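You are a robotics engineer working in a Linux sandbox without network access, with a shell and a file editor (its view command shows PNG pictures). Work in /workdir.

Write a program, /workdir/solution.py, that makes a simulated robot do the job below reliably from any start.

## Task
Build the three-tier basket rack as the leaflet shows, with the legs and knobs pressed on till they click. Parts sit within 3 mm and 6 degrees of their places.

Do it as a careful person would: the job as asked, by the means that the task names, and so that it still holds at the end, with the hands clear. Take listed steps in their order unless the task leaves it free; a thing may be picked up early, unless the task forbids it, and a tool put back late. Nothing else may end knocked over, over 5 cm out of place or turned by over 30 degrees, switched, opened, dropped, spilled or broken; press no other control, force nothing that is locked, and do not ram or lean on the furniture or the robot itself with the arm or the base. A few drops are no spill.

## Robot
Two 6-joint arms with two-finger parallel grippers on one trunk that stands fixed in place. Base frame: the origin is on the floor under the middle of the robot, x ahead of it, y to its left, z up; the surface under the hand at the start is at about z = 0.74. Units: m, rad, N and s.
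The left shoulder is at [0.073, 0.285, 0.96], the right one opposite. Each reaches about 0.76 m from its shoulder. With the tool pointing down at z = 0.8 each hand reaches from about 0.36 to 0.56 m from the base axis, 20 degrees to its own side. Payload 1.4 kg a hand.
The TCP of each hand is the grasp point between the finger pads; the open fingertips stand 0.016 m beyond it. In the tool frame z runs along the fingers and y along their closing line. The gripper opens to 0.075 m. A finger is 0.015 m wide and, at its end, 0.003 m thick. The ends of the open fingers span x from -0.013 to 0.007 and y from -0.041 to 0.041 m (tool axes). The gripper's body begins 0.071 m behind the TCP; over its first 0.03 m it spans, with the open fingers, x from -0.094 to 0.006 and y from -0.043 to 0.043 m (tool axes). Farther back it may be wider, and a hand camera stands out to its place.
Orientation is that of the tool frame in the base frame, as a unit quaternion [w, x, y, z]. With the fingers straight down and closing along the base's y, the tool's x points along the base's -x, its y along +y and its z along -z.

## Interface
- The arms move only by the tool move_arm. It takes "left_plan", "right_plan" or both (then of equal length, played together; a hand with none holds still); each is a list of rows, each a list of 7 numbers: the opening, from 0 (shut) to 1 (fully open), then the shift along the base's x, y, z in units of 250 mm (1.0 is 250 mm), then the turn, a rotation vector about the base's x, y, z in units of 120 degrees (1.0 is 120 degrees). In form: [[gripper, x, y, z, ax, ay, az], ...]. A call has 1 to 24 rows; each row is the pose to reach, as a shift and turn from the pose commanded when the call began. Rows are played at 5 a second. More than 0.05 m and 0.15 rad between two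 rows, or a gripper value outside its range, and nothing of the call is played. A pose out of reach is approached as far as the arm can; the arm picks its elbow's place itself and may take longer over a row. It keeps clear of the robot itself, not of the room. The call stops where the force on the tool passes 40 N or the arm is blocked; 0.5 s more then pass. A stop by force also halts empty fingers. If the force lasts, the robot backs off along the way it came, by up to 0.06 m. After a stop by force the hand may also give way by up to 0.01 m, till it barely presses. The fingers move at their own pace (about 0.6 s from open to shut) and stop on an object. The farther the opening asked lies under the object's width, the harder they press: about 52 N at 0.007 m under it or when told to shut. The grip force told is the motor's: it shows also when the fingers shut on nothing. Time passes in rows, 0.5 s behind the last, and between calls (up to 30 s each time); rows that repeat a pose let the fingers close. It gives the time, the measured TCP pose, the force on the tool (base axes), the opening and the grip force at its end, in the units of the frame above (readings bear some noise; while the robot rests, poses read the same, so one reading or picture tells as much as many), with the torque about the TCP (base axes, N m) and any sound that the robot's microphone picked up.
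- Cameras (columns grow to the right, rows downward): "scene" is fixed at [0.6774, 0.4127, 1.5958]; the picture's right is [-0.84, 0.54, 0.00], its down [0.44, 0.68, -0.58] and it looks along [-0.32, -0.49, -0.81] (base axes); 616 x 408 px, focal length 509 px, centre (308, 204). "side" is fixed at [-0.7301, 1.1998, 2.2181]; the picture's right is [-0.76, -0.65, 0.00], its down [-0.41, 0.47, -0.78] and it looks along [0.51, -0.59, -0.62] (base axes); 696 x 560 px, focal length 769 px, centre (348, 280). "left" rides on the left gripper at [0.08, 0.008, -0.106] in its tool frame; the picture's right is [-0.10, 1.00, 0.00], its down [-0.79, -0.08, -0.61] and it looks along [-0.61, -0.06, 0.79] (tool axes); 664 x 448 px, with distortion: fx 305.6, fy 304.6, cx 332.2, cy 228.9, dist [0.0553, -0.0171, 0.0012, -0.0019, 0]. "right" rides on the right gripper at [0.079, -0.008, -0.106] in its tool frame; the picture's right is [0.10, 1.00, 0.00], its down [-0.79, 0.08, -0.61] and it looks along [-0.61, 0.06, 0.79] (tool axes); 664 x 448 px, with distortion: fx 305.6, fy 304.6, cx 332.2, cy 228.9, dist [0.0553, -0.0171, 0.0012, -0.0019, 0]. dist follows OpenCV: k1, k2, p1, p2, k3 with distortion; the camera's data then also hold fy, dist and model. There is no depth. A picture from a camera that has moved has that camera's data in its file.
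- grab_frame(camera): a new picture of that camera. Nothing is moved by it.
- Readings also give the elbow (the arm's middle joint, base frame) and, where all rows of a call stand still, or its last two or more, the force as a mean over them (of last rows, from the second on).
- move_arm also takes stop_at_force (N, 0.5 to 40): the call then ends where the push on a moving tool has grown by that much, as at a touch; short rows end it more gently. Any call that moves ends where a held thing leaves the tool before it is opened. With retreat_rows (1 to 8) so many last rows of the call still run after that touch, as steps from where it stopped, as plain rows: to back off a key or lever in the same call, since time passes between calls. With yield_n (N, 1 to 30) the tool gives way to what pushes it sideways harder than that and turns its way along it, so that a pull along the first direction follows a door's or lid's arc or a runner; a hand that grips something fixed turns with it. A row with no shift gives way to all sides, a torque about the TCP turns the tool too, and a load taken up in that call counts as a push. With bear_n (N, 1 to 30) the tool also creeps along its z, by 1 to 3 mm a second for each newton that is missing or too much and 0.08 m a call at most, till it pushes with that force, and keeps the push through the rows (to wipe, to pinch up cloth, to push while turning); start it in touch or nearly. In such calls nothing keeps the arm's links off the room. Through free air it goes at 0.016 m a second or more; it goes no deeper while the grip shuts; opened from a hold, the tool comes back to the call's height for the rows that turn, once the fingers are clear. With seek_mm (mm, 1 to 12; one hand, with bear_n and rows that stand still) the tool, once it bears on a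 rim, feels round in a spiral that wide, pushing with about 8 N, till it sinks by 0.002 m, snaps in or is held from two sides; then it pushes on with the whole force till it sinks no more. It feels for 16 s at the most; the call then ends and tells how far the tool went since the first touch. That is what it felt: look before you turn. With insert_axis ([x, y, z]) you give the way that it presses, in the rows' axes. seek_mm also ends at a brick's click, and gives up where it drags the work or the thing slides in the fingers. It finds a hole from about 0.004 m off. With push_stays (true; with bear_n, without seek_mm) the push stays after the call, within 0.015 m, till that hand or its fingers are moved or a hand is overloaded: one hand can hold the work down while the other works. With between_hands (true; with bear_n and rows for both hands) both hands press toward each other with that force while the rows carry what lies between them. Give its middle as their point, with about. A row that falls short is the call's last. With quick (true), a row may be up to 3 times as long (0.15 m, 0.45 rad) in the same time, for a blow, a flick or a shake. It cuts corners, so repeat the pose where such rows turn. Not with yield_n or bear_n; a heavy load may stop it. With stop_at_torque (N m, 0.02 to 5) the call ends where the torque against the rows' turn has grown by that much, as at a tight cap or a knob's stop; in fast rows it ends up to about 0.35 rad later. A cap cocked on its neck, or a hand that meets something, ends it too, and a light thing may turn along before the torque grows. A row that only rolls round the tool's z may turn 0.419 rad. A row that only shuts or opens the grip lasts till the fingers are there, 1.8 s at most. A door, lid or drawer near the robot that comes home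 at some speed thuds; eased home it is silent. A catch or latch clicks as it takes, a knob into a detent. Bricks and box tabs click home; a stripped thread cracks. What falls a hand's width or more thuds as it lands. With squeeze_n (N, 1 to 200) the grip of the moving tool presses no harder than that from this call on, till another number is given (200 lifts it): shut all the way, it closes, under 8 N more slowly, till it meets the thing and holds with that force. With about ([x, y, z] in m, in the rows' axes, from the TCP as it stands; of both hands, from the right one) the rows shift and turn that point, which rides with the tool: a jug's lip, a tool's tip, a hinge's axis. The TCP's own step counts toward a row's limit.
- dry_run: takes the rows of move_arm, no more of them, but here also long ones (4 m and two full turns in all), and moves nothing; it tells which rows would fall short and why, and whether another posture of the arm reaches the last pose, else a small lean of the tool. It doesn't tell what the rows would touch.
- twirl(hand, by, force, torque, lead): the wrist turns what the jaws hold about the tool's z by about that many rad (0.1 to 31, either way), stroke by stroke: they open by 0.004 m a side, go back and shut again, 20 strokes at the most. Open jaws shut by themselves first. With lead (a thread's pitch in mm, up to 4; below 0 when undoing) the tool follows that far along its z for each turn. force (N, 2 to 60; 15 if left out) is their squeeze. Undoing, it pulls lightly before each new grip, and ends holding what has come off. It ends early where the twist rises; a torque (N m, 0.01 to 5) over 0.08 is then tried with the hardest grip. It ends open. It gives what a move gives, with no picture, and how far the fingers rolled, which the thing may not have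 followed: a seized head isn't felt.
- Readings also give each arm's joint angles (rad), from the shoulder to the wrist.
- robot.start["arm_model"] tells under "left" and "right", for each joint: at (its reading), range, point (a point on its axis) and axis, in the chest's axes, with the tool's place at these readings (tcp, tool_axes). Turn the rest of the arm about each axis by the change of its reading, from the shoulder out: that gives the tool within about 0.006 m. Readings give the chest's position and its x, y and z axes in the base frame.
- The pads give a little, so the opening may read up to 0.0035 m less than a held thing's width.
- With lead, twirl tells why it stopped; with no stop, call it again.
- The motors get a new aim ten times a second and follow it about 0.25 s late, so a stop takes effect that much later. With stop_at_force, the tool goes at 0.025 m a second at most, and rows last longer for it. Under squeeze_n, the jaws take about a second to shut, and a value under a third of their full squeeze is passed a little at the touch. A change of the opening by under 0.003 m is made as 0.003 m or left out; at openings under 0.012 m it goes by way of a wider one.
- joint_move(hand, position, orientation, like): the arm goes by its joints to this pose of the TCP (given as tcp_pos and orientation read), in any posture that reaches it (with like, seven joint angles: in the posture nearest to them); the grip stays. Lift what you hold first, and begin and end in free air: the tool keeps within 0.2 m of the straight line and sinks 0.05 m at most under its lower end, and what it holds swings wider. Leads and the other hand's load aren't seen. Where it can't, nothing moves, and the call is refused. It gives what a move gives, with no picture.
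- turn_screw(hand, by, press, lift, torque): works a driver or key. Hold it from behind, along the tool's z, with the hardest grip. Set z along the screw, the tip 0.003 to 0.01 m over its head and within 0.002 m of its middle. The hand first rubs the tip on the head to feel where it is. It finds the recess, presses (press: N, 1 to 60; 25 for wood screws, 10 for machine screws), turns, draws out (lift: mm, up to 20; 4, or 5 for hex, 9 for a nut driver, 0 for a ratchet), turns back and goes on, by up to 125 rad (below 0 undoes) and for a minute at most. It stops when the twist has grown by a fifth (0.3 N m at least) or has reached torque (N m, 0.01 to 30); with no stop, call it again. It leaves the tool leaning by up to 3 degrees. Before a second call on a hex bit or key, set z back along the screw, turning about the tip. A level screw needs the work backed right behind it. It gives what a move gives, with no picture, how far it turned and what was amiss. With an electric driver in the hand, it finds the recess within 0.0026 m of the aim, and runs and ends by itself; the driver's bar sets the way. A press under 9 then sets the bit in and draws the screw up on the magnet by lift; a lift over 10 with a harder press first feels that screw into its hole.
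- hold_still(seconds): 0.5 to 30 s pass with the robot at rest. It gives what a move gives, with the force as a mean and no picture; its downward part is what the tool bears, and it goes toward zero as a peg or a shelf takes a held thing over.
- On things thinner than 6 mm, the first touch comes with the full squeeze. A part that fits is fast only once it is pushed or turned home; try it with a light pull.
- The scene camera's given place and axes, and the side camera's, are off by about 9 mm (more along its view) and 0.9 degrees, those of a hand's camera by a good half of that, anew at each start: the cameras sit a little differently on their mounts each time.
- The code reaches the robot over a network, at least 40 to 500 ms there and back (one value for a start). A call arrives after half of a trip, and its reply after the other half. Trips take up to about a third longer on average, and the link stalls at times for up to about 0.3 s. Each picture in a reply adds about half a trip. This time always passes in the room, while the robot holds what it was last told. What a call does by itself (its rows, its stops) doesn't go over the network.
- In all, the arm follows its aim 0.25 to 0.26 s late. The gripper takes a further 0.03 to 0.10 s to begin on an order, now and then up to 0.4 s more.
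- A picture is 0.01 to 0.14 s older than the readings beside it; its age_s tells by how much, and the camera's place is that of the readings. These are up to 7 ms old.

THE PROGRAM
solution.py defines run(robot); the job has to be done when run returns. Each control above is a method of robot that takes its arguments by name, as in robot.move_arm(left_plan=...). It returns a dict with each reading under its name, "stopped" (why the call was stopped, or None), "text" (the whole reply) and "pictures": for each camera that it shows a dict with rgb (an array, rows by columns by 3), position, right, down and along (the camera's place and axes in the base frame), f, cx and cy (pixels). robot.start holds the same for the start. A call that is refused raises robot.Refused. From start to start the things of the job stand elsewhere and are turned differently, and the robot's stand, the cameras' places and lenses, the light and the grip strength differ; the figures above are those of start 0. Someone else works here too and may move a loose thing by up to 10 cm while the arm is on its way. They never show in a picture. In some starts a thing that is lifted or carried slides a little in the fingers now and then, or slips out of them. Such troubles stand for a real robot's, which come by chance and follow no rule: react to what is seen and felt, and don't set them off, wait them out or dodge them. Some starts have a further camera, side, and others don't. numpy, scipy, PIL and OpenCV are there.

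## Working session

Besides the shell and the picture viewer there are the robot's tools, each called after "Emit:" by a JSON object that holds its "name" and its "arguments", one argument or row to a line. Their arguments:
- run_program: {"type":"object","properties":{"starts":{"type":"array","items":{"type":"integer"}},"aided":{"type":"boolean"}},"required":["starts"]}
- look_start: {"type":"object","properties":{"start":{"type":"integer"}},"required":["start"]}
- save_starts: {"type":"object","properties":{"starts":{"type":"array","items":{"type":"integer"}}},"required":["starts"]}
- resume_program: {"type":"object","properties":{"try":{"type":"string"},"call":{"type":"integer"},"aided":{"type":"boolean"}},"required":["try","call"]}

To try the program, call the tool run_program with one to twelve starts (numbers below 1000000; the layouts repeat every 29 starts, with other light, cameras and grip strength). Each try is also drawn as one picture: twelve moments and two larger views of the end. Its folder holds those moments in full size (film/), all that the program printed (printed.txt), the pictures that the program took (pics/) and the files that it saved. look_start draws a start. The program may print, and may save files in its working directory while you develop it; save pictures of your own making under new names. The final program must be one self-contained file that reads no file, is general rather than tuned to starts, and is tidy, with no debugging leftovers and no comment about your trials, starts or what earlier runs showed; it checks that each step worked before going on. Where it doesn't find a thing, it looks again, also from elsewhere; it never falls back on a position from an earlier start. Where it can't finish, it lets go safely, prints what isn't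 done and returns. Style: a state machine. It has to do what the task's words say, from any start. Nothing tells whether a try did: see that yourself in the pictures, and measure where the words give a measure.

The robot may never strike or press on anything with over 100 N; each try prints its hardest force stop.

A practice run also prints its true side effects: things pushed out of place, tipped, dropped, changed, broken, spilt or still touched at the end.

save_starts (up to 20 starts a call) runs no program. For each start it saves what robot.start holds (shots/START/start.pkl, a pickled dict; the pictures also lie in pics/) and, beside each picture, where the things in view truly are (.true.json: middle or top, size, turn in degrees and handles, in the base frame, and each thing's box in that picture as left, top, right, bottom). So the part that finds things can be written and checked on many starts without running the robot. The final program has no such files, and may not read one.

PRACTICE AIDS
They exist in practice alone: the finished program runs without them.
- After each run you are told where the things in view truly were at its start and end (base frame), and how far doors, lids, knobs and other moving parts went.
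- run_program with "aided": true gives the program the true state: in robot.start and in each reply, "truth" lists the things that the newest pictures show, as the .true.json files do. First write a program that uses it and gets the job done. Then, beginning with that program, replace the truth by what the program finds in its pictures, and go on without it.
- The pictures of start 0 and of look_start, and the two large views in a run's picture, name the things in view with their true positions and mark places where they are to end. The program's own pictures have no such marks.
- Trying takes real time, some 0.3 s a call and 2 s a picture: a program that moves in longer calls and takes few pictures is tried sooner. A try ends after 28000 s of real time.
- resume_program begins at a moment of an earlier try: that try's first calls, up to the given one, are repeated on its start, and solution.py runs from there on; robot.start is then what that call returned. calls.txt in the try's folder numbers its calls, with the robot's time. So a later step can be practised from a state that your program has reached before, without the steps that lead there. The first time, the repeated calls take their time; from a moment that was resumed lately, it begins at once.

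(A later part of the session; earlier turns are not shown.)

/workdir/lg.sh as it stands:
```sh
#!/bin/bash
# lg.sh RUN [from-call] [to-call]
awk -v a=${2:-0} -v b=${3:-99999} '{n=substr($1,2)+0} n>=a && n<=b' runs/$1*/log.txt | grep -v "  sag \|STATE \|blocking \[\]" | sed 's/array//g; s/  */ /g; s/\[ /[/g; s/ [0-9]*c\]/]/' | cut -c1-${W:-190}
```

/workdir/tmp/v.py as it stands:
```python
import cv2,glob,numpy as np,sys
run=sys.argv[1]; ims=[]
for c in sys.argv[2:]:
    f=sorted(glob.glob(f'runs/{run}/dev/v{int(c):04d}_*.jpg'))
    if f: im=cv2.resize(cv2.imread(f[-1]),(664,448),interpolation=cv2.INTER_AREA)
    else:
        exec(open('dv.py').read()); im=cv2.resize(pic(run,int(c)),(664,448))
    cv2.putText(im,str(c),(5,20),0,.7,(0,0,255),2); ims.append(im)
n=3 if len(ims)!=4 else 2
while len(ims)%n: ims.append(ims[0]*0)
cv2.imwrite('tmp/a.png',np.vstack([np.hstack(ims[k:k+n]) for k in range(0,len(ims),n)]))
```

```bash
cd /workdir && cat src/m_job.py
```

```text
# ---------------------------------------------------------------- choosing what to do

AWKWARD = 4.3


def footprint_gap(place, points):
    """How far, seen from above, the nearest of the points lies outside a basket at this pose."""
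    outside = np.abs(apply(inv(place), points)[:, :2]) - BASKET.shape.high[:2]
    return np.linalg.norm(np.maximum(outside, 0), axis=1).min()


def floor_points(kind):
    """Points that fill a kind of part as seen from above."""
    spans = zip(kind.shape.low[:2], kind.shape.high[:2])
    xs, ys = (np.linspace(low, high, int((high - low) / 0.02) + 2) for low, high in spans)
    return np.vstack([kind.skin, [(x, y, kind.shape.middle[2]) for x in xs for y in ys]])


def footprint(part):
    return apply(part.world(), floor_points(part.kind))


def site_cost(place):
    """How hard it is for the arms to get at all of a rack that stands here."""
    (x, y), skew = place[:2, 3], wrap(yaw_of(place) - 90 * DEG, math.pi)
    return ((x - 0.435) / 0.04) ** 4 + ((y + 0.02) / 0.07) ** 4 + (skew / (14 * DEG)) ** 2


def cheapest(options):
    return min(filter(None, options), key=lambda option: option.cost, default=None)


def first(options):
    return next(filter(None, options), None)


class Foreman:
    """Chooses the site, the next part and the way to move it."""

    def __init__(self, world, planner, scout):
        self.world, self.planner, self.scout = world, planner, scout
        self.steps = leaflet()
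        self.site = self.steps[0][0]
        self.failures, self.stuck, self.reserved, self.waiting = [], [], [], []
        self.costs = {}
        self.area, self.dragged = None, 0

    def open_seats(self):
        return [seat for step in self.steps for seat in step if not seat.part]

    def step(self):
        """The open seats of the first step that has any, the farthest from the robot first."""
        step = first([seat for seat in step if not seat.part] for step in self.steps) or []
        return sorted(step, key=lambda seat: -seat.world()[0, 3])

    def supply(self):
        """The parts that would do for this step."""
        seat = self.step()[0]
        return [part for part in self.scout.sure(seat.kind, seat.colour) if not part.built]

    def loose_parts(self):
        return [part for part in self.world.parts if not part.built and part.kind is not HOLDER]

    def on_site(self):
        """The parts that keep the first basket off the site: they lie there, or it would shut them off for good."""
        return [part for part in self.loose_parts() if not self.site.part and part.colour != self.site.colour and (
            footprint_gap(self.site.world(), footprint(part)) < 0.012
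            or self.stuck.count(part) < 2 and self.effort(part, [self.site]) > self.effort(part) + 4)]

    def choose_site(self):
        """Where both arms can reach all of the rack, with little in the way."""
        green = self.supply()[0]
        others = [(part, footprint(part)) for part in self.world.parts if part is not green]
        needed = [self.ways(part)[3:4] for part in self.loose_parts() if part in self.stuck]

        def cost(place):
            total = site_cost(place)
            for part, points in others:
                room = footprint_gap(place, points)
                if part.kind is HOLDER:
                    total += max(0.1 - room, 0) * 40 + 100 * (room < 0.03)
                else:
                    clearing = 50 if part in self.stuck else 6 if part.kind is BASKET else 1
                    total += clearing * (room < 0.015) + 0.4 * (room < 0.035)
            total += 20 * sum(way.clearance(BASKET.shape, place) < 4 * MM for ways in needed for way in ways)
            points = apply(place, floor_points(BASKET))
            overhang = max(self.world.near + 0.018 - points[:, 0].min(), 0)
            return total + 30 * (~self.world.bare(points)).mean() + 2000 * overhang

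        options = [flat_pose(x, y, TABLE, yaw * DEG) for x in np.arange(0.39, 0.505, 0.01)
                   for y in np.arange(-0.15, 0.11, 0.015) for yaw in (80, 90, 100)]
        self.site.place = min(options, key=cost)
        if self.area is None:
            kit = np.vstack([footprint(part) for part in self.world.parts + [self.site.ghost]])
            self.area = ConvexHull(kit[:, :2]).equations

    def ranked(self, stances, at):
        """The stances at a part or seat, the best first; those like one that has failed are disliked."""
        for stance in stances:
            stance.at = at
            stance.cost += sum(math.exp(-(size_of(gap(stance.tool, failed.tool)) / 0.03) ** 2)
                               for failed in self.failures if failed.arm is stance.arm)
        return sorted(stances, key=lambda stance: stance.cost)

    def takes(self, part, place=None, skip=()):
        place = part.world() if place is None else place
        return self.ranked([stance for arm in self.world.arms for stance in self.planner.stances(
            arm, part.kind.grasps, place @ part.kind.spins, lift_of(part), [part, *skip])], part)

    def strokes(self, part, skip):
        strokes = [stroke for arm in self.world.arms for stroke in self.planner.strokes(arm, part, skip)]
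        return self.ranked(strokes, part)

    def puts(self, seat, skip, takes=None):
        """The stances at a seat; with takes, only those with their grasps."""
        stances = []
        for arm in self.world.arms:
            grasps = seat.kind.grasps + ([arm.grasp] if arm.held else [])
            if takes is not None:
                grasps = list(dict.fromkeys(take.grasp for take in takes if take.arm is arm))
            grasps = list(filter(seat.admits, grasps))
            if grasps:
                stances += self.planner.stances(arm, grasps, seat.over(0) @ seat.kind.spins, seat.rise, skip,
                                                bool(seat.parent), PRESSES[1] * seat.clicks)
        return self.ranked(stances, seat)

    def ways(self, part, seats=()):
        """The takes of a part, or else the strokes, if no loose part were in the way and these seats were filled."""
        self.world.ghosts, skip = [seat.ghost for seat in seats], self.loose_parts()
        ways = self.takes(part, skip=skip)
        if part.parent is None and (not ways or ways[0].cost > 4):
            ways = sorted(ways + self.strokes(part, skip), key=lambda way: way.cost)
        self.world.ghosts = []
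        return ways

    def effort(self, part, seats=(), shift=np.zeros(3), rank=0):
        """The cost of the best of these ways, or of a lower rank, if the part lay a little aside."""
        place, part.place = part.place, pose(shift) @ part.place
        key = (part, (part.world() // 0.004).tobytes(), (self.site.place // 0.01).tobytes(),
               frozenset(self.open_seats()) - set(seats))
        if key not in self.costs:
            costs = [way.cost + 3 * isinstance(way, Stroke) for way in self.ways(part, seats)]
            self.costs[key] = sorted(costs) + [99] * 4
        part.place = place
        return self.costs[key][rank]

    def efforts(self, part, seats=()):
        """The effort, and for a small part near the rack also what it would be with bad luck."""
        near = part.kind is not BASKET and part.moves < 2 and footprint_gap(self.site.place, part.middle()[None]) < 0.22
        unlucky = [self.effort(part, seats, shift, 3) for shift in ring(0, 0, 0, 0.012, 4) if near]
        return np.array([self.effort(part, seats)] + unlucky)

    def shut_off(self, part, seats):
        """Whether filling these seats might make a part hard to get."""
        return (self.efforts(part, seats) > np.maximum(self.efforts(part) + 0.8, 2.5)).any()

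    def before(self, part):
        """The open seats up to the end of the last step that needs such a part, and the open seats of that step."""
        steps = [[seat for seat in step if not seat.part] for step in self.steps]
        last = max((k for k, step in enumerate(steps) if step and step[0].takes(part)), default=len(steps) - 1)
        return sum(steps[:last + (part.kind is not BASKET)], []), steps[last]

    def urgent(self):
        """The parts that are too far to be gripped or that the rack is about to shut off, the most pressing first."""
        parts = [part for part in self.loose_parts() if part in self.scout.sure(part.kind, part.colour) and (
            (self.efforts(part).max() if self.site.part else self.effort(part)) > 4
            or self.shut_off(part, self.before(part)[0] if part in self.supply() else self.step()))]
        return sorted(parts, key=lambda part: (
            part in self.supply(), not self.shut_off(part, self.step()), self.effort(part)))

    def rescue(self):
        """A plan that moves an urgent part, if possible without harm to the others."""
        urgent = self.urgent()
        for part in urgent:
            self.waiting = [other for other in urgent if other is not part]
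            plan, self.waiting = self.shift(part), []
            if plan:
                return plan
        return None

    def next_seats(self):
        """The far seats of this step, but for those where a part would be in the way."""
        step = self.step()
        return [seat for seat in step if seat.world()[0, 3] > step[0].world()[0, 3] - 0.06 and not self.on_site()
                and all(way.clearance(seat.kind.shape, seat.world()) > 4 * MM for way in self.reserved)
                and not any(self.shut_off(part, [seat]) for part in self.waiting)]

    def bring(self, takes):
        """The best plan that takes a part straight to one of the next seats."""
        takes = [take for take in takes if take.at in self.supply()]
        skip = [take.at for take in takes[:1] if take.at is take.arm.held or not self.site.part]
        return cheapest(self.planner.connect(seat.kind, takes, self.puts(seat, skip), skip)
                        for seat in self.next_seats() if takes)

    def deliver(self, takes):
        """The same; but where that is awkward, a plan that lays the part where it can be taken better."""
        plan = self.bring(takes)
        part = plan.take.at if plan else first(take.at for take in takes if take.at in self.supply())
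        good = plan and (plan.cost < AWKWARD or part.moves > 2)
        if good or not part or part.kind is DIVIDER or not self.next_seats():
            return plan
        takes = [take for take in takes if take.at is part]
        return self.set_aside(part, takes, [], self.next_seats(), plan.cost + 2 if plan else 20, np.inf) or plan

    def spots(self, part, rest, teams):
        """Free places for a part, among the kit and near an arm of each team, with their costs; the best first."""
        centres = np.vstack([RANDOM.uniform([0.26, -0.55], [0.62, 0.5], (1000, 2)),
                             RANDOM.normal(part.middle()[:2], 0.08, (500, 2))])
        places = poses(np.insert(centres, 2, TABLE, 1), turns(RANDOM.uniform(0, 2 * math.pi, len(centres)), 2)) @ rest
        points = floor_points(part.kind) @ np.swapaxes(places[:, :3, :3], 1, 2) + places[:, None, :3, 3]
        points[..., 2] = TABLE + 0.012
        others = cKDTree(np.vstack([footprint(other)[:, :2] for other in self.world.standing() if other is not part]))
        ok = self.world.bare(points).all(1) & (points[..., 0].min(1) > self.world.near + 0.025)
        ok &= (others.query(places[:, :2, 3])[0] > 0.016) & (reach_to(centres, self.world.arms) < 0.59)
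        tried, spots = [stance.place[:3, 3] for stance in self.failures if isinstance(stance.at, Seat)], []
        for place, own in zip(places[ok], points[ok]):
            room, off_site = others.query(own[:, :2])[0].min() - 0.008, footprint_gap(self.site.world(), own)
            failed = any(np.linalg.norm(place[:3, 3] - at) < part.shape.radius for at in tried)
            if room < 0.008 or off_site < 0.03 or failed:
                continue
            room, dirty = min(room, self.world.foreign(own).min() - 0.01), ~self.world.clean(own)
            outside = (own[:, :2] @ self.area[:, :2].T + self.area[:, 2]).max(1)
            if room > 0.008 and outside.max() < 0.1 and not (dirty & (outside > 0)).any():
                reach = max(reach_to(place[:3, 3], arms) for arms in teams if arms)
                crowding = 0.02 / min(room, 0.04) + 0.05 / min(off_site, 0.1) + 10 * dirty.mean() ** 0.5
                straying = 2 * off_site + 25 * max(outside.max(), 0) + ((reach - 0.36) / 0.2) ** 2
                rolling_off = 0.03 * (part.kind.fold > 2) / (own[:, 0].min() - self.world.near)
                spots.append((crowding + straying + rolling_off, place))
        spots.sort(key=lambda spot: spot[0])
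        return (spot for spot in spots if all(way.clearance(part.shape, spot[1]) > 8 * MM for way in self.reserved))

    def set_aside(self, part, takes, filled, seats, least=np.inf, fine=5):
        """A plan, cheaper than least, that lays a part on a free spot. When some seats have been filled, it must be
        possible to take it there; there is a fine unless it can then go straight to one of the other seats."""
        kind, best = part.kind, None
        ghosts = self.world.ghosts = [seat.ghost for seat in filled]
        later = [put for seat in seats for put in self.puts(seat, self.loose_parts() + [part, seat.ghost])]
        self.world.ghosts = []
        rest = min(kind.rests, key=lambda rest: all(
            (rest @ kind.spins @ take.grasp.tool)[:, 2, 2].min() > -0.5 for take in takes))
        for arm in dict.fromkeys(put.arm for put in later):
            for count, (cost, place) in enumerate(self.spots(part, rest, [{take.arm for take in takes}, [arm]])):
                if count > (30 if best else 150) or cost + (3.5 if count < 10 else 5.5) > least:
                    break
                puts = self.puts(Seat(kind, part.colour, place), [part], takes)
                plan = self.planner.connect(kind, takes, puts, [part], False)
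                if plan and cost + plan.cost < least:
                    self.world.ghosts = ghosts
                    again = self.takes(part, place)
                    self.world.ghosts = []
                    if not again:
                        continue
                    then = self.planner.connect(kind, again, later, [part], False)
                    cost += plan.cost + 3 / len(again) + (then.cost if then else again[0].cost + fine)
                    if cost < least:
                        best, least = plan, cost
        log("aside", kind.name, least)
        return best

    def put_down(self, holding):
        """A plan that leaves a held part on the bench anyhow; it falls the last bit if the fingers reach under it."""
        part, kind = holding.at, holding.at.kind
        rests = kind.rests[:1 if kind is BASKET else None] + [kind.resting(holding.place[:3, :3])]
        for drop, rest in itertools.product((0.0, 6 * MM, 15 * MM), rests):
            for _, place in itertools.islice(self.spots(part, rest, [[holding.arm]]), 60):
                puts = self.puts(Seat(kind, part.colour, place, drop=drop), [part], [holding])
                if puts:
                    return Plan(holding, puts[0])
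        return None

    def blockers(self, way):
        return [part for part in self.loose_parts()
                if part is not way.at and way.clearance(part.shape, part.world()) < 4 * MM]

    def move(self, part):
        """A plan that takes a part toward its seat if it is due, or else to a better spot."""
        takes = [take for take in self.takes(part) if take.cost < self.effort(part) + 2]
        plan = self.deliver(takes)
        if takes and not plan and part.kind is not DIVIDER and part.moves < 5:
            plan = self.set_aside(part, takes, *self.before(part))
        return plan

    def rake(self, part, leeway):
        """A plan that rakes a far part nearer, with a stroke not much worse than if no loose part were in the way."""
        if part.parent or self.effort(part, rank=3 * (leeway > 1 and part.kind is not BASKET)) < 2.5:
            return None
        least = min([stroke.cost for stroke in self.strokes(part, self.loose_parts())] + [99])
        return first(Plan(stroke) for stroke in self.strokes(part, [part]) if stroke.cost < least + leeway)

    def drags(self, part):
        """The drags that take the rack away from a part that it shuts off, if no loose part were in the way."""
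        baskets = [basket for basket in self.world.parts if basket.built and basket.kind is BASKET]
        here, middle, needed = self.site.place, part.middle()[None], min(self.effort(part), 50) - 1.5
        if not baskets or needed < 2 or footprint_gap(here, middle) > 0.15 or self.dragged > 3:
            return []
        skip = self.loose_parts()
        takes, drags = self.takes(max(baskets, key=lambda basket: basket.middle()[2]), skip=skip), []
        nearest = max(self.world.near + 0.082, 0.39)
        for x, y in itertools.product(np.linspace(nearest, 0.5, 3), np.linspace(-0.13, 0.11, 5)):
            shift = np.array([x, y, here[2, 3]]) - here[:3, 3]
            self.site.place = pose(shift) @ here
            gain = footprint_gap(self.site.place, middle) - footprint_gap(here, middle)
            if gain > 0.02 and self.effort(part) < needed:
                cost = self.effort(part) + 15 * np.linalg.norm(shift) + site_cost(self.site.place) / 8
                drags += self.planner.drags(takes, shift, cost, skip)[:1]
            self.site.place = here
        return sorted((drag for drag in drags if part not in self.blockers(drag)), key=lambda drag: drag.cost)

    def clear_way(self, ways, depth):
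        """A plan that moves a part that is in one of these ways, or else a drag that is free."""
        best = {}
        for way in ways:
            best.setdefault(tuple(self.blockers(way)), way)
        costs = {key: way.cost + sum(3 if other.kind is BASKET else 1.5 for other in key) for key, way in best.items()}
        for key in sorted(costs, key=costs.get)[:4]:
            if not key and isinstance(best[key], Drag):
                return Plan(best[key])
            if not key and (self.reserved or self.waiting):
                break
            self.reserved.append(best[key])
            plan = first(self.shift(other, depth - 1) for other in key
                         if all(other is not way.at for way in self.reserved))
            self.reserved.pop()
            if plan:
                return plan
        return None

    def shift(self, part, depth=2):
        """A plan that moves a part, or that makes way for that."""
        return (self.move(part) or self.rake(part, 0.8) or depth and self.clear_way(self.ways(part), depth)
                or self.rake(part, 9) or depth == 2 and self.clear_way(self.drags(part), depth))

    def clear_site(self):
        """A plan that takes a part off the site. Where none of them can be moved, another site is chosen."""
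        for _ in range(3):
            parts = sorted(self.on_site(), key=lambda part: (part.kind is not BASKET, self.effort(part)))
            plan = first(self.shift(part) for part in parts)
            if plan or not parts:
                return plan
            self.stuck += parts
            self.choose_site()
        return None

    def plan(self):
        """The next move of a part, or None."""
        supply = sorted(self.supply(), key=self.effort)
        takes = (take for part in supply for take in self.takes(part))
        return (self.rescue() or self.clear_site() or self.deliver(sorted(takes, key=lambda take: take.cost))
                or first(self.shift(part) for part in supply))

    def replan(self, holding, persist):
        """What to do with a part that is in the hand: go on to its seat, or lay it down to take it anew."""
        part, plan = holding.at, self.bring([holding])
        if plan and (part.kind is DIVIDER or persist and part.kind.firm(holding.grasp) and plan.cost < AWKWARD):
            return plan
        return self.set_aside(part, [holding], *self.before(part)) or self.put_down(holding) or plan


# ---------------------------------------------------------------- the state machine

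PATIENCE = 15


class Job:
    """Each state is a method that returns the next state."""

    def __init__(self, robot):
        self.rig = Rig(robot)
        self.world = World(self.rig.arms)
        planner = Planner(self.world)
        self.mover = Mover(self.rig, planner)
        self.scout = Scout(self.rig, self.world, self.mover)
        self.hands = Hands(self.rig, self.world, planner, self.mover, self.scout)
        self.foreman = Foreman(self.world, planner, self.scout)
        self.plan = self.stance = self.trouble = None
        self.mated = False
        self.looks = self.troubles = self.detours = 0

    def run(self, state):
        while state:
            checkpoint(self, state)
            try:
                state = state()
            except Trouble as trouble:
                print(trouble)
                self.trouble, self.troubles = trouble, self.troubles + 1
                state = self.recover if self.troubles < PATIENCE else self.give_up

    def holder(self):
        return next((arm for arm in self.rig.arms if arm.held), None)

    def survey(self):
        self.scout.survey()
        self.looks = 12
        return self.decide

    def search(self):
        log("missing", [(k.name, c) for k, c in self.scout.missing()])
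        self.looks -= 1
        self.scout.search()
        return self.decide

    def decide(self):
        seat, self.stance, self.trouble = first(self.foreman.step()), None, None
        if self.holder():
            self.plan = self.foreman.replan(self.hands.holding(self.holder()), self.troubles % 3 > 0)
            if not self.plan:
                raise Trouble(f"there is no place for the {self.holder().held.kind.name} in the hand")
            describe(self.plan)
            return self.hand_over if self.plan.give else self.put
        if not seat:
            return self.finish
        if self.looks > 0 and self.scout.missing():
            return self.search
        if not self.foreman.supply():
            raise Trouble(f"no {seat.colour} {seat.kind.name} can be found")
        if seat is self.foreman.site and (self.troubles or not self.detours):
            self.foreman.choose_site()
            log("site", self.foreman.site.place[:2, 3], yaw_of(self.foreman.site.place) / DEG)
        self.plan = self.foreman.plan() if self.detours < 2 * PATIENCE else None
        if not self.plan:
            self.scout.reconsider(self.foreman.supply()[0])
            raise Trouble(f"there is no way to bring a {seat.colour} {seat.kind.name} to its place")
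        describe(self.plan)
        return self.take if self.plan.put else self.drag if isinstance(self.plan.take, Drag) else self.rake

    def drag(self):
        self.stance = self.plan.take
        self.foreman.dragged += 1
        self.hands.drag(self.stance)
        return self.decide

    def rake(self):
        self.stance, self.looks, self.detours = self.plan.take, max(self.looks, 4), self.detours + 1
        self.hands.rake(self.stance)
        self.foreman.failures.append(self.stance)
        return self.decide

    def take(self):
        self.stance = self.plan.take
        self.hands.take(self.stance)
        return self.hand_over if self.plan.give else self.put

    def hand_over(self):
        self.stance = None
        self.hands.hand_over(self.plan.give, self.plan.receive)
        return self.put

    def put(self):
        self.stance = self.plan.put
        arm, part, seat = self.stance.arm, self.plan.take.at, self.stance.at
        if seat.parent:
            self.hands.mate(self.stance)
            self.stance, self.mated = None, True
            if seat.clicks:
                self.built(seat, part)
            self.hands.let_go(arm)
            return self.check
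        self.hands.lay(self.stance)
        self.detours, part.moves = self.detours + 1, part.moves + 1
        if seat is self.foreman.site:
            seat.place = BASKET.level(part.place, seat.place)
            self.built(seat, part)
        return self.decide

    def check(self):
        """A part that clicked is home; any other must be seen on its seat."""
        arm, part, seat = self.plan.put.arm, self.plan.take.at, self.plan.put.at
        for attempt in range(3 * (not seat.part)):
            if attempt or self.trouble:
                self.scout.face(arm, seat.ghost)
            seated = self.hands.check(arm, part, seat)
            if seated:
                self.built(seat, part)
            if seated is not None:
                break
        self.mated = False
        if not seat.part:
            self.foreman.failures.append(self.plan.put)
            if seated is None:
                self.scout.forget(part)
            raise Trouble(f"the {seat.kind.name} isn't on its seat")
        return self.decide

    def built(self, seat, part):
        seat.part, part.built, part.parent, part.place = part, True, seat, np.eye(4)
        self.troubles = self.detours = 0
        self.foreman.failures = [stance for stance in self.foreman.failures if stance.at in self.foreman.loose_parts()]

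    def recover(self):
        trouble, self.looks = self.trouble, max(self.looks, 8)
        if not self.world.parts:
            return self.survey
        if isinstance(trouble, Slipped):
            self.scout.forget(trouble.thing)
            self.mover.glide(trouble.arm, raised(trouble.arm.node.place, 0.03))
        elif isinstance(trouble, Lost):
            self.mover.glide(trouble.arm, raised(trouble.arm.node.place, 0.03))
            self.mover.park(trouble.arm)
            self.scout.refind(trouble.thing)
        elif self.stance:
            self.foreman.failures.append(self.stance)
            if isinstance(trouble, Stopped) and self.stance.at in self.foreman.loose_parts() and not self.holder():
                self.scout.doubt(self.stance.at)
        return self.check if self.mated else self.decide

    def give_up(self):
        """Lay down what is held, if there is a place for it."""
        plan = self.holder() and self.foreman.put_down(self.hands.holding(self.holder()))
        try:
            if plan:
                self.hands.lay(plan.put)
        except Trouble as trouble:
            print(trouble)
        return self.finish

    def finish(self):
        for arm in self.rig.arms:
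            try:
                if arm.held:
                    self.world.remove(arm.held)
                    self.hands.let_go(arm)
                self.mover.park(arm)
            except Trouble as trouble:
                print(trouble)
        undone = [f"{seat.colour} {seat.kind.name}" for seat in self.foreman.open_seats()]
        print("Not done: " + ", ".join(undone) if undone else "The rack is built.")


def run(robot):
    job = Job(robot)
    job.run(job.survey)
```

```bash
cd /workdir && W=170 ./lg.sh 033_start186 36 46; W=170 ./lg.sh 033_start186 322 333; python3 tmp/v.py 033_start186 39 40 41 44 326 327
```

```text
[38 95s] focus cup shown 1.00 score 0.99 edges 0.99 [-0.48 0.94 0. -0. 0. 0.03] [0. -0. -0.4 0.09 -0.03 0. ]
[38 95s] aside basket inf
[38 95s] aside leg 5.898256409418712
[38 95s] PLAN white leg l c0.6 at[495. 295. 760.] tilt0 -> spot l c0.9 at[488. 383. 760.] tilt0 grasp [-11. 0. 27.] [1. 0. 0.]
[41 111s] focus leg shown 1.00 score 0.97 edges 0.98 [-0.04 0.4 0. 0. -0. 0.35] [-0. 0. -0.85 -0.13 0.11 -0. ]
[41 111s] restance [-0.2 0.45 0. -0. -0. 0.35]
[42 114s] at grasp [3.37 0.99 37.72 1.62 -1.44 -0.03]
[42 114s] closed 35.6 20.0
[44 117s] PRINT the fingers didn't get the leg
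[44 117s] site [0.46 0.03] 90.0
[44 117s] aside basket inf
[44 117s] aside leg 7.9942641338843945
[44 117s] PLAN white leg l c0.8 at[502. 319. 760.] tilt0 -> spot l c0.5 at[420. 358. 760.] tilt0 grasp [10. 0. 52.] [-1. 0. -0.]
[322 744s] nudged [-1.39 0.36 1.64 0.09 0.07 0. ] [-4.3 3. 0.3]
[323 744s] rack shown 0.54 score 0.94 edges 0.91 [([-0.88, 0.15, -0. , -0. , 0. , 0.93]), ([0.22, -0.04, 0.58, 0.02, -0.04, -0.01]), ([-0. , -0.02, -0.06, -0.05, -0.06, 0
[323 744s] seen [1.79 -1.52 2.33 0.11 0.07 0. ]
[324 748s] TEXT heard: snap
[324 748s] pressed 19 1 [0.43 -1.25 0.74 -0.04 0.24 0. ]
[326 751s] PLAN white leg l c0.6 at[449. 368. 760.] tilt9 -> pass l c0.3 at[364. 45. 861.] tilt19 r c0.5 at[339. 28. 865.] tilt63 -> SEAT r c0.3 at[503. -217. 934.] tilt1
[328 762s] focus leg shown 1.00 score 0.93 edges 0.86 [0.71 -0.27 0. 0. -0. -0.6 ] [0. 0. -1.96 0.03 0. 0. ]
[328 762s] restance [0.62 -0.05 0. -0. 0. -0.6 ]
[329 765s] at grasp [-0.23 -1.72 26.45 -0.6 -0.92 -0.22]
[329 765s] closed 35.8 20.0
[331 768s] PRINT the fingers didn't get the leg
[331 768s] PLAN white leg l c0.7 at[263. -84. 760.] tilt0 -> pass l c0.4 at[368. 29. 867.] tilt56 r c0.6 at[340. -1. 885.] tilt68 -> SEAT r c0.3 at[503. -217. 934.] tilt1Traceback (most recent call last):
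  File "/workdir/tmp/v.py", line 7, in <module>
    exec(open('dv.py').read()); im=cv2.resize(pic(run,int(c)),(664,448))
                                              ~~~^^^^^^^^^^^^
  File "<string>", line 35, in pic
  File "<string>", line 8, in replies
  File "<string>", line 5, in rundir
IndexError: list index out of range
```

```bash
cd /workdir && cat src/j_rig.py src/k_scout.py
```

```text
# ---------------------------------------------------------------- talking to the robot

SHAKE = np.array([9, 25, -22, 24, 16, 14]) * 1e-3
ROW_UNITS = np.array([0.25] * 3 + [120 * DEG] * 3)


class Trouble(Exception):
    """A step didn't go as planned."""

    def __init__(self, text, arm=None, thing=None):
        super().__init__(text)
        self.arm, self.thing = arm, thing


class Lost(Trouble):
    """The rack isn't where it was."""


class Stopped(Trouble):
    """A move ended early."""


class Slipped(Trouble):
    """A part has left the fingers."""


class Rig:
    """The two arms and the cameras. The joints are springs with friction, so the motors are told to aim beyond where
    a joint should go, and are shaken to rest where it must be exact."""

    def __init__(self, robot):
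        self.robot = robot
        self.arms = [Arm(side, robot.start) for side in ("left", "right")]
        self.cameras = {}
        self.tables = {}
        self.clicks = 0
        for arm, other in zip(self.arms, self.arms[::-1]):
            arm.other = other
            picture = robot.start["pictures"][arm.side]
            view = View(picture, inv(arm.reading) @ camera_pose(picture), arm.node)
            Fit([view], {view: [4.5 * MM] * 3 + [0.006] * 3}, arm.fingers(), reach=30)
            arm.mount = view.place

    def play(self, arm, aims, opening=None):
        """Have the motors aim at these angles, one after the other. With the elbow nearly straight, the joints' own
        friction reads as a great force, so a stop there is believed only when it comes again and again."""
        arm.opening, stops = min(arm.opening if opening is None else opening, OPEN), 0
        rows = self.rows(arm, np.clip(aims, arm.limits[:, 0] + 0.015, arm.limits[:, 1] - 0.015))
        while rows:
            start = arm.commanded(arm.aim)
            steps = [gap(tool, start) for tool in arm.commanded(np.array(rows[:24]))]
            steps = list(itertools.takewhile(lambda step: np.linalg.norm(step[3:]) < 2.0, steps))
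            plan = [[float(arm.opening / OPEN)] + (step / ROW_UNITS).tolist() for step in steps]
            try:
                reply = self.robot.move_arm(**{arm.side + "_plan": plan})
            except self.robot.Refused as refusal:
                raise Trouble(f"a move was refused: {refusal}")
            short = re.search(r"(?:stopped in row|out of reach)\D*(\d+)", reply["text"])
            played = min(max(int(short[1]), 1), len(plan)) if short else len(plan)
            arm.aim, rows = rows[played - 1], rows[played - bool(reply["stopped"]):]
            self.hear(reply)
            if reply["stopped"] or short:
                arm.aim, arm.adrift = arm.q, True
                rows = self.rows(arm, rows)
            self.feel()
            stops += bool(reply["stopped"])
            if reply["stopped"] and (arm.q[2] > 0.45 or stops > 2):
                raise Stopped(f"the {arm.side} arm was stopped: {reply['stopped']}")

    @staticmethod
    def rows(arm, aims):
        """These aims, with more between them wherever a step would be too long for a row."""
        rows, ahead = [arm.aim], list(aims)[::-1]
        while ahead:
            step = gap(arm.commanded(ahead[-1]), arm.commanded(rows[-1]))
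            if np.linalg.norm(step[:3]) < 0.048 and np.linalg.norm(step[3:]) < 0.145:
                rows.append(ahead.pop())
            else:
                ahead.append((rows[-1] + ahead[-1]) / 2)
        return rows[1:]

    def feel(self):
        """Check that each hand still has what it took."""
        for arm in self.arms:
            if arm.held and arm.width < 0.4 * arm.grasp.width:
                part, arm.held, arm.sag = arm.held, None, SAG
                raise Slipped(f"the {part.kind.name} has slipped out of the {arm.side} hand", arm, part)

    def hear(self, reply):
        for arm in self.arms:
            arm.read(reply)
            arm.update()
        self.clicks += sum(str(reply.get("heard")).count(sound) for sound in ("click", "snap"))

    @staticmethod
    def paced(arm, corners):
        """Angles along a path of corners, as far apart as the rows may be, with a soft start and end."""
        path = [corners[0]]
        for a, b in zip(corners, corners[1:]):
            tools = arm.commanded(np.linspace(a, b, 7))
            steps = np.array([gap(*pair) for pair in zip(tools, tools[1:])])
            rows = 6 * (np.linalg.norm(steps.reshape(-1, 2, 3), axis=2) / [0.04, 0.13]).max()
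            path += list(np.linspace(a, b, int(rows) + 2)[1:])
        if length_of(path[-2:]) > 0.035:
            path.insert(-1, 0.3 * path[-2] + 0.7 * path[-1])
        if length_of(path[:2]) > 0.035 and arm.held:
            path.insert(1, 0.7 * path[0] + 0.3 * path[1])

    def draw(self, arm, path, shake):
        """Draw the joints along a path against their friction; with shake, end by shaking them to rest."""
        aims, lead = [], np.zeros(6)
        for q, step in zip(path[1:], np.diff(path, axis=0)):
            way = np.clip(step / 0.003, -1, 1)
            lead = way + (1 - np.abs(way)) * lead
            aims.append(q + lead * arm.friction(q))
        swing = SHAKE + arm.friction(path[-1]) - FRICTION
        aims += [path[-1] + swing * size * (-1) ** k for k, size in enumerate(np.arange(shake, 0.01, -0.125))]
        self.play(arm, np.array(aims + [path[-1]] * (shake > 0)) - arm.sag)

    def move(self, arm, corners, shake=0.0):
        """Go along a path of corners. If the arm is stopped, it goes back a little along the way it came."""
        path = self.paced(arm, [arm.q] + list(corners))
        try:
            self.draw(arm, path, shake)
        except Stopped:
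            reached = np.linalg.norm((path - arm.q) * LEVERS, axis=1).argmin()
            way = [q for q in path[:reached + 1][::-1] if length_of([q, arm.q]) < 0.15]
            self.draw(arm, self.paced(arm, [arm.q] + way + [arm.q] * (not way)), 0.5)
            raise
        if shake >= 1:  # DEV
            log("  sag", (arm.q - arm.aim) * 1e3, "miss", arm.jacobian(arm.q)[:3] @ (arm.q - path[-1]) * 1e3)

    def steady(self, arm, q):
        """After a stop the motors' aim is known only roughly. Learn it from where the arm rests when it has been
        shaken; that is exact only with a bent elbow and a light load."""
        for _ in range(3):
            self.move(arm, [q], shake=1.0)
            if size_of(gap(arm.commanded(arm.q - arm.sag), arm.commanded(arm.aim))) < 3 * MM:
                arm.adrift = arm.q[2] < 0.5 or bool(arm.held and arm.held.kind is BASKET)
                return
            arm.aim = arm.q - arm.sag

    def push(self, arm, q, point, force, shake=0.0):
        """From these angles, push with a force at a point of the held part and ease off."""
        lean = arm.pushing(q, point, force)
        shares = [(0.3, 0), (0.65, 0), (1, 1), (1, -1), (1, 0.7), (1, -0.4), (0.5, 0), (0.2, 0), (0.04, 0), (0.04, 0)]
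        self.play(arm, [q - arm.sag + lean * share + SHAKE * shake * size for share, size in shares])

    def grip(self, arm, opening):
        self.play(arm, [arm.aim] * 2, opening)

    def picture(self, camera):
        return self.robot.grab_frame(camera=camera)["pictures"][camera]

    def toned(self, view, camera):
        colour = view.table_colour()
        if colour is not None:
            self.tables[camera] = colour.astype(np.float32)
        view.table = self.tables.get(camera, view.table)
        return view

    def look(self, arm):
        """A picture from a hand's camera, with the arms left out, but for fingers that hold something out to it."""
        view, held = View(self.picture(arm.side), arm.mount, arm.node), arm.other.held
        centres, radii = arm.other.balls(arm.other.q, arm.other.width)
        covering = radii > 0.02
        view.cover_balls(centres[covering], radii[covering])
        if held:
            view.open[cv2.dilate(view.silhouette(held.shape, held.world()), disc(12)) > 0] = 1
            eye = view.world()[:3, 3]
            covering &= np.linalg.norm(centres - eye, axis=1) < np.linalg.norm(held.middle() - eye)
            view.cover_balls(centres[covering], radii[covering])
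        view.cover(arm.gripper() + ([] if held else arm.other.gripper()), 2)
        return self.toned(view, arm.side)

    def overlook(self, camera):
        """A picture from a fixed camera, with the arms left out."""
        picture = self.picture(camera)
        view = View(picture, self.cameras.setdefault(camera, camera_pose(picture)))
        for arm in self.arms:
            centres, radii = arm.balls(arm.q, arm.width)
            view.cover_balls(centres, radii + 0.015)
        return self.toned(view, camera)


class Mover:
    """Moves an arm through free air, with the other one out of its way."""

    def __init__(self, rig, planner):
        self.rig, self.planner = rig, planner

    def reach(self, arm, q, opening=None, skip=(), shake=0.0):
        """Go to these angles by any free way, and say whether there was one."""
        if not arm.other.held and q is not arm.parking:
            self.park(arm.other)
        if opening is not None and abs(opening - arm.opening) > MM:
            self.spread(arm, opening)
        corners = self.planner.route(arm, q, arm.width, skip)
        if corners:
            self.rig.move(arm, corners[1:], shake)
            if arm.adrift and shake > 0.7:
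                self.rig.steady(arm, q)
        return bool(corners)

    def travel(self, arm, q, opening=None, skip=(), shake=0.0):
        if not self.reach(arm, q, opening, skip, shake):
            raise Trouble(f"the {arm.side} arm finds no free way")

    def spread(self, arm, opening):
        """Set the empty fingers to an opening, where nothing lies between or beside them."""
        before = arm.opening
        if (q := self.planner.clearing(arm, opening)) is not arm.q:
            log("  clearing", (arm.tool(q) - arm.tool(arm.q))[:3, 3] * 1e3)
            self.travel(arm, q)
        self.rig.grip(arm, opening)
        if arm.width > opening + 8 * MM:
            self.rig.grip(arm, before)
            self.travel(arm, self.planner.lifted(arm, arm.q, 0.05))
            self.rig.grip(arm, opening)

    def park(self, arm):
        if length_of([arm.q, arm.parking]) > 0.08:
            self.travel(arm, arm.parking)

    def glide(self, arm, *tools, shake=0.0, step=10 * MM):
        """Take the tool in straight lines through poses nearby."""
        path = []
        for start, end in zip((arm.node.place,) + tools, tools):
            way = gap(end, start)
            count = int(np.linalg.norm(way * [1, 1, 1, 0.1, 0.1, 0.1]) / step) + 1
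            path += [arm.angles(nudge(start, way * (k + 1) / count)) for k in range(count)]
        self.rig.move(arm, path, shake)

    def home_in(self, arm, tool):
        """Aim on by as much as friction keeps the tool off a pose, and return how far off it still is."""
        q = arm.angles(tool)
        for attempt in range(4):
            miss = np.linalg.norm(gap(arm.node.place, tool)[:3])
            if attempt < 3 and 3.5 * MM < miss < 14 * MM:
                lead = np.clip(arm.aim + arm.sag - arm.q, -2 * arm.friction(q), 2 * arm.friction(q))
                self.rig.play(arm, [q + lead - arm.sag] * 2)
                log("  homed", gap(arm.node.place, tool) * S6)
        return miss


# ---------------------------------------------------------------- looking for the parts

SURE = 0.2


def overlap(first, second):
    """Whether two parts can't both be where they seem to be."""
    depth = -first.shape.distance(apply(inv(first.world()) @ second.world(), second.kind.skin)).min()
    apart = np.linalg.norm(first.middle() - second.middle())
    return depth > 2.5 * MM or first.kind is second.kind and apart < 0.4 * first.shape.radius


class Scout:
    """Keeps the world's list of parts true to the pictures."""

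    def __init__(self, rig, world, mover):
        self.rig, self.world, self.mover = rig, world, mover
        self.spots = CELLS[3:-6:2, 4:-4:2, 0].reshape(-1, 3)
        self.unseen = np.where(self.spots[:, 1] < 0.42, 1.0, 0.2)
        self.searches = 0

    def of(self, kind, colour):
        """The parts of a kind, the surest first."""
        return sorted((part for part in self.world.bodies() if part.kind is kind and part.colour == colour),
                      key=lambda part: -part.trust())

    def sure(self, kind, colour):
        """The parts of a kind that the pictures bear out and that have bench round them, as many as the kit has."""
        parts = [part for part in self.of(kind, colour) if part.trust() >= SURE and (
            part.parent or self.world.bare(ring(*part.middle(), part.shape.radius + 0.015)).mean() > 0.35)]
        return parts[:KIT[kind, colour]]

    def missing(self):
        return [sort for sort, count in KIT.items() if len(self.sure(*sort)) < count]

    def observe(self, view, fitted=None):
        """Follow, drop and add loose parts by what a picture shows; one may have been fitted to it already."""
        doubts = []
        for part in [part for part in self.world.lying() if part is not fitted]:
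            seen = self.follow(view, part)
            seen.score -= UNUSUAL * part.kind.tipped(part.place)
            if seen.shown > 0.5 and seen.score < 0.8:
                doubts.append((part, seen))
        lacking = self.missing()
        for (kind, colour), count in KIT.items():
            doubted = [(part, seen) for part, seen in doubts if part.kind is kind and part.colour == colour]
            if not doubted and ((kind, colour) not in lacking or kind is DIVIDER and (HOLDER, "wood") in lacking):
                continue
            known = [body for part in self.world.parts if all(part is not d for d, _ in doubted)
                     for body in [part] + part.contents]
            for new in find(view, kind, colour, known):
                old = next((d for d in doubted if overlap(d[0], new)), None)
                if old:
                    doubted.remove(old)
                    if new.score > old[1].score + 0.03:
                        old[0].place = new.place
                    old[0].credit(new.score)
                elif self.plausible(new):
                    new.credit(new.score)
                    self.world.parts.append(new)
            for part, seen in doubted:
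                if seen.score < 0.45:
                    self.world.remove(part)
            for extra in self.of(kind, colour)[count + (count > 1):]:
                self.world.remove(extra)
        self.weed()
        self.world.carve(view)

    def weed(self):
        """Of two loose parts that seem to be in one place, drop the less sure, if they are alike or it is in doubt."""
        for weak, strong in itertools.combinations(sorted(self.world.lying(), key=Part.trust), 2):
            if (weak.kind is strong.kind or weak.trust() < 0.5) and overlap(strong, weak):
                log("weeded", weak.kind.name, weak.trust(), weak.middle(), strong.kind.name, strong.trust(), strong.middle())
                self.world.remove(weak)

    def follow(self, view, part):
        """Fit a known part to a picture, and keep the fit if it is good and from about as near as the last."""
        others, before = self.world.bodies(), part.place
        seen = Evidence(view, part, others)
        if seen.shown < 0.12:
            return seen
        seen = settle(view, part, others, {part: loose(0.004, 0.08)}, (7, 3))
        distance = np.linalg.norm(part.middle() - view.world()[:3, 3]) / max(seen.shown, 0.1) ** 0.5
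        moved = np.linalg.norm(part.place[:3, 3] - before[:3, 3]) > 0.01 * (1 + distance)
        if (seen.score > 0.6 or seen.edges > 0.75) and (distance < 1.3 * part.distance or moved and seen.score > 0.8):
            part.place, part.distance = part.kind.level(part.place, before), distance
        else:
            part.place = before
        if seen.shown > 0.5 and seen.score >= 0.8:
            part.credit(seen.score)
        return seen

    def plausible(self, part):
        """Whether a new part lies on the bench, about within reach and clear of the others."""
        return (apply(part.place, part.kind.skin)[:, 0].min() > BENCH_LOW[0] - 0.01
                and reach_to(part.middle(), self.rig.arms) < 0.71 + part.shape.radius
                and not any(overlap(body, part) for body in self.world.standing()))

    def viewpoint(self, arm, points, weights, count=300, heights=(0.88, 1.02), normal=None):
        """Angles from which a hand's camera sees much of these points: nearby, from above and along any normal."""
        centre = points[RANDOM.choice(len(points), count, p=weights / weights.sum())]
        azimuth = np.arctan2(centre[:, 1] - arm.foot[1], centre[:, 0] - arm.foot[0])
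        tilt, swing, roll = RANDOM.uniform([-15, -35, -90], [45, 35, 90], (count, 3)).T * DEG
        axes = turns(azimuth, 2) @ turns(math.pi - tilt, 1) @ turns(swing, 0) @ turns(roll, 2)
        sight = axes @ unit(np.array([-0.3, 0, 1]))
        drop = RANDOM.uniform(*heights, count) + 0.1 - centre[:, 2]
        eyes = centre + sight * (drop / np.minimum(sight[:, 2], -0.3))[:, None] + RANDOM.normal(0, 0.02, (count, 3))
        tools = poses(eyes - axes @ CAMERA, axes)
        q, slack = arm.solve(tools)
        facing = np.ones(count) if normal is None else (sight @ normal) ** 2
        ok = (slack > 0.1) & (sight[:, 2] < (-0.6 if normal is None else -0.52)) & (facing > 0.3)
        if ok.any():
            other = arm.other.balls(arm.other.q if arm.other.held else arm.other.parking, OPEN, arm.other.load())
            ok[ok] = self.world.room(*arm.balls(q[ok], OPEN), other=other) > 0.03
        gains = []
        for camera in tools[ok] @ arm.mount:
            seen = apply(inv(camera), points)
            x, y = (seen[:, :2] / np.maximum(seen[:, 2:], 1e-3)).T
            shown = (np.abs(x) < 0.95) & (y > -0.66) & (y < 0.12)
            gains.append((weights * shown / np.maximum(np.linalg.norm(seen, axis=1), 0.3) ** 2).sum())
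        return [q[ok][k] for k in np.argsort(-facing[ok] * gains)[:4]]

    def visit(self, arm, viewpoints):
        """A picture from the first of these viewpoints that the arm can get to, fixed in the base frame."""
        arm.trim = np.eye(4)
        for q in viewpoints:
            if self.mover.reach(arm, q, OPEN, shake=0.75):
                view = self.rig.look(arm)
                view.attach(None)
                return view
        return None

    def note(self, view):
        """Mark the spots of the bench that a picture showed well, and less so those that were far or hidden."""
        ok, eye = view.shown(apply(inv(view.world()), self.spots))[1], view.world()[:3, 3]
        self.unseen[ok] *= 0.6
        ok &= np.linalg.norm(self.spots - eye, axis=1) < 0.5
        for body in self.world.standing():
            into = inv(body.world())
            ok[ok] = np.isinf(body.shape.hit(apply(into, eye), (self.spots[ok] - eye) @ into[:3, :3].T))
        self.unseen[ok] *= 0.17

    def survey(self):
        """Look at the baskets from both hands to learn the arms' faults, and find the parts in these pictures."""
        self.world.carve(self.rig.overlook("scene"))
        for arm in self.rig.arms[::-1]:
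            self.mover.park(arm)
        cameras = [camera for camera in ("scene", "side") if camera in self.rig.robot.start["pictures"]]
        fixed = [self.rig.overlook(camera) for camera in cameras]
        wide = loose(0.02, 0.2, 0.012, 0.05)
        for view in fixed:
            self.world.carve(view)
        rough = [part for colour in TIERS for part in find(fixed[0], BASKET, colour, [], BASKET.rests[:1], wide)[:1]]
        corners = np.array([apply(part.place, corner) for part in rough for corner in POSTS]).reshape(-1, 3)
        shots, sightings, unknown = [], [], np.where(self.world.clean(self.spots), 0.4, 1.5)
        for arm in self.rig.arms:
            count, weights = 0, np.where(np.linalg.norm(corners - arm.foot, axis=1) < 0.78, 25.0, 0.1)
            for _ in range(8):
                near = np.linalg.norm(self.spots - arm.foot, axis=1) < 0.7
                view = self.visit(arm, self.viewpoint(arm, np.vstack([self.spots, corners]),
                                                      np.append(self.unseen * near * unknown + 1e-3, weights), 120))
                if view:
                    shots.append((arm, arm.q, view))
                    self.note(view)
                    weights[view.shown(apply(inv(view.place), corners))[1]] *= 0.7
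                    found = self.sightings(arm, view, wide)
                    sightings += found
                    count += bool(found)
                if count == 4:
                    break
        if not sightings:
            raise Trouble("no basket can be seen")
        for colour, place in calibrate(self.rig.arms, sightings).items():
            self.world.parts.append(Part(BASKET, colour, place))
            self.world.parts[-1].credit(1.0)
        self.world.unknown[:], self.world.cleanness[:] = True, 0
        for camera, view in zip(cameras, fixed):
            Fit([view], {view: [0.012] * 3 + [0.02] * 3}, self.world.parts, reach=20)
            self.rig.cameras[camera] = view.place
        for arm, q, view in shots:
            view.place = arm.tool(q) @ arm.mount
            self.observe(view)
        for view in fixed:
            self.world.carve(view)
        for arm in self.rig.arms:
            arm.update()

    @staticmethod
    def sightings(arm, view, free):
        found = []
        for colour in TIERS:
            for part in find(view, BASKET, colour, [], BASKET.rests[:1], free, 0.76)[:1]:
                fit = Fit([view], {part: 2 * free}, [part], reach=3)
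                turn = np.kron(np.eye(2), arm.node.place[:3, :3].T)
                found.append((arm, arm.q, colour, inv(arm.node.place) @ part.place, turn @ fit.spread(part) @ turn.T))
        return found

    def focus(self, arm, part, least=0.6):
        """Find a part anew from close by, and by it how high the hand is."""
        whole, view = part.parent if isinstance(part.parent, Part) else part, self.rig.look(arm)
        free = {whole: loose(4 * MM, 4 * DEG, *RIGID), arm.node: loose(*RIGID, 3 * MM, 0.5 * DEG)}
        priors = whole.place, arm.node.place
        seen = settle(view, whole, self.world.bodies(), free, (7, 3, NUDGES, 20, 30))
        log("focus", part.kind.name, f"shown {seen.shown:.2f} score {seen.score:.2f} edges {seen.edges:.2f}", gap(whole.place, priors[0]) * S6, gap(arm.node.place, priors[1]) * S6)
        show(view, [whole] + whole.contents, self.world.bodies())
        if max(seen.score, seen.edges) < least:
            whole.place, arm.node.place = priors
            self.observe(view)
            self.doubt(whole)
            raise Trouble(f"the {whole.kind.name} can't be made out where it was")
        whole.place, whole.distance = whole.kind.level(whole.place, priors[0]), 0.2
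        arm.trim = arm.node.place @ inv(arm.tool(arm.q))
        self.observe(view, whole if seen.score > 0.75 or whole.kind is not CUP else None)
        if part is not whole and (seen := Evidence(view, part, self.world.bodies())).score < least and seen.edges < 0.8:
            raise Trouble(f"the {part.kind.name} can't be made out in its holder")

    def doubt(self, part):
        """Have the next search look for a part again, first where it was."""
        part.credits = 0.0
        self.unseen += 30 * self.around(part)

    def around(self, part):
        return np.exp(-(np.linalg.norm((self.spots - part.middle())[:, :2], axis=1) / 0.1) ** 2)

    def forget(self, part):
        self.doubt(part)
        self.world.remove(part)

    def reconsider(self, part):
        """Doubt a part, and forget the small ones at its place, to find them afresh."""
        self.doubt(part)
        for other in self.world.lying():
            if other.kind in (LEG, KNOB, CUP) and np.linalg.norm(other.middle() - part.middle()) < 0.08:
                self.forget(other)

    def face(self, arm, body, normal=None):
        """A picture of a body from some place over it."""
        points = apply(body.world(), body.kind.skin)
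        heights = points[:, 2].max() + np.array([-0.03, 0.15])
        return self.visit(arm, self.viewpoint(arm, points, np.ones(len(points)), 4000, heights, normal))

    def refind(self, seat):
        """Find the rack anew by the basket on this seat, its top one."""
        site, free = seat.chain()[-1], [arm for arm in self.rig.arms if not arm.held]
        for attempt in range(5):
            view = self.face(free[attempt % len(free)], seat.part) if attempt else self.rig.overlook("scene")
            found = view and find(view, BASKET, seat.colour, [], BASKET.rests[:1], least=0.62, level=seat.world()[2, 3])
            if found:
                shift = BASKET.nearest_spin(found[0].place, seat.world()) @ inv(seat.world())
                log("refound", attempt, found[0].score, gap(shift @ site.place, site.place) * S6)
                site.place = BASKET.level(shift @ site.place, site.place)
                return
        raise Trouble("the rack can't be found")

    def search(self):
        """Take one more picture: of where the bench has been seen least, or every other time of a doubtful part."""
        interest = self.unseen * np.where(self.world.clean(self.spots), 0.2, 1)
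        doubtful = [part for sort in self.missing() for part in self.of(*sort) if part not in self.sure(*sort)]
        self.searches += 1
        if doubtful and self.searches % 2:
            interest = self.around(RANDOM.choice(doubtful))
        wants = [interest * (np.linalg.norm(self.spots - arm.foot, axis=1) < 0.76) for arm in self.rig.arms]
        arm, weights = max(zip(self.rig.arms, wants), key=lambda pair: pair[1].sum() * RANDOM.uniform(0.5, 1))
        view = self.visit(arm, self.viewpoint(arm, self.spots, weights + 1e-9))
        if view:
            self.observe(view)
            self.note(view)
        self.unseen *= 0.9
        self.unseen += 0.002
```

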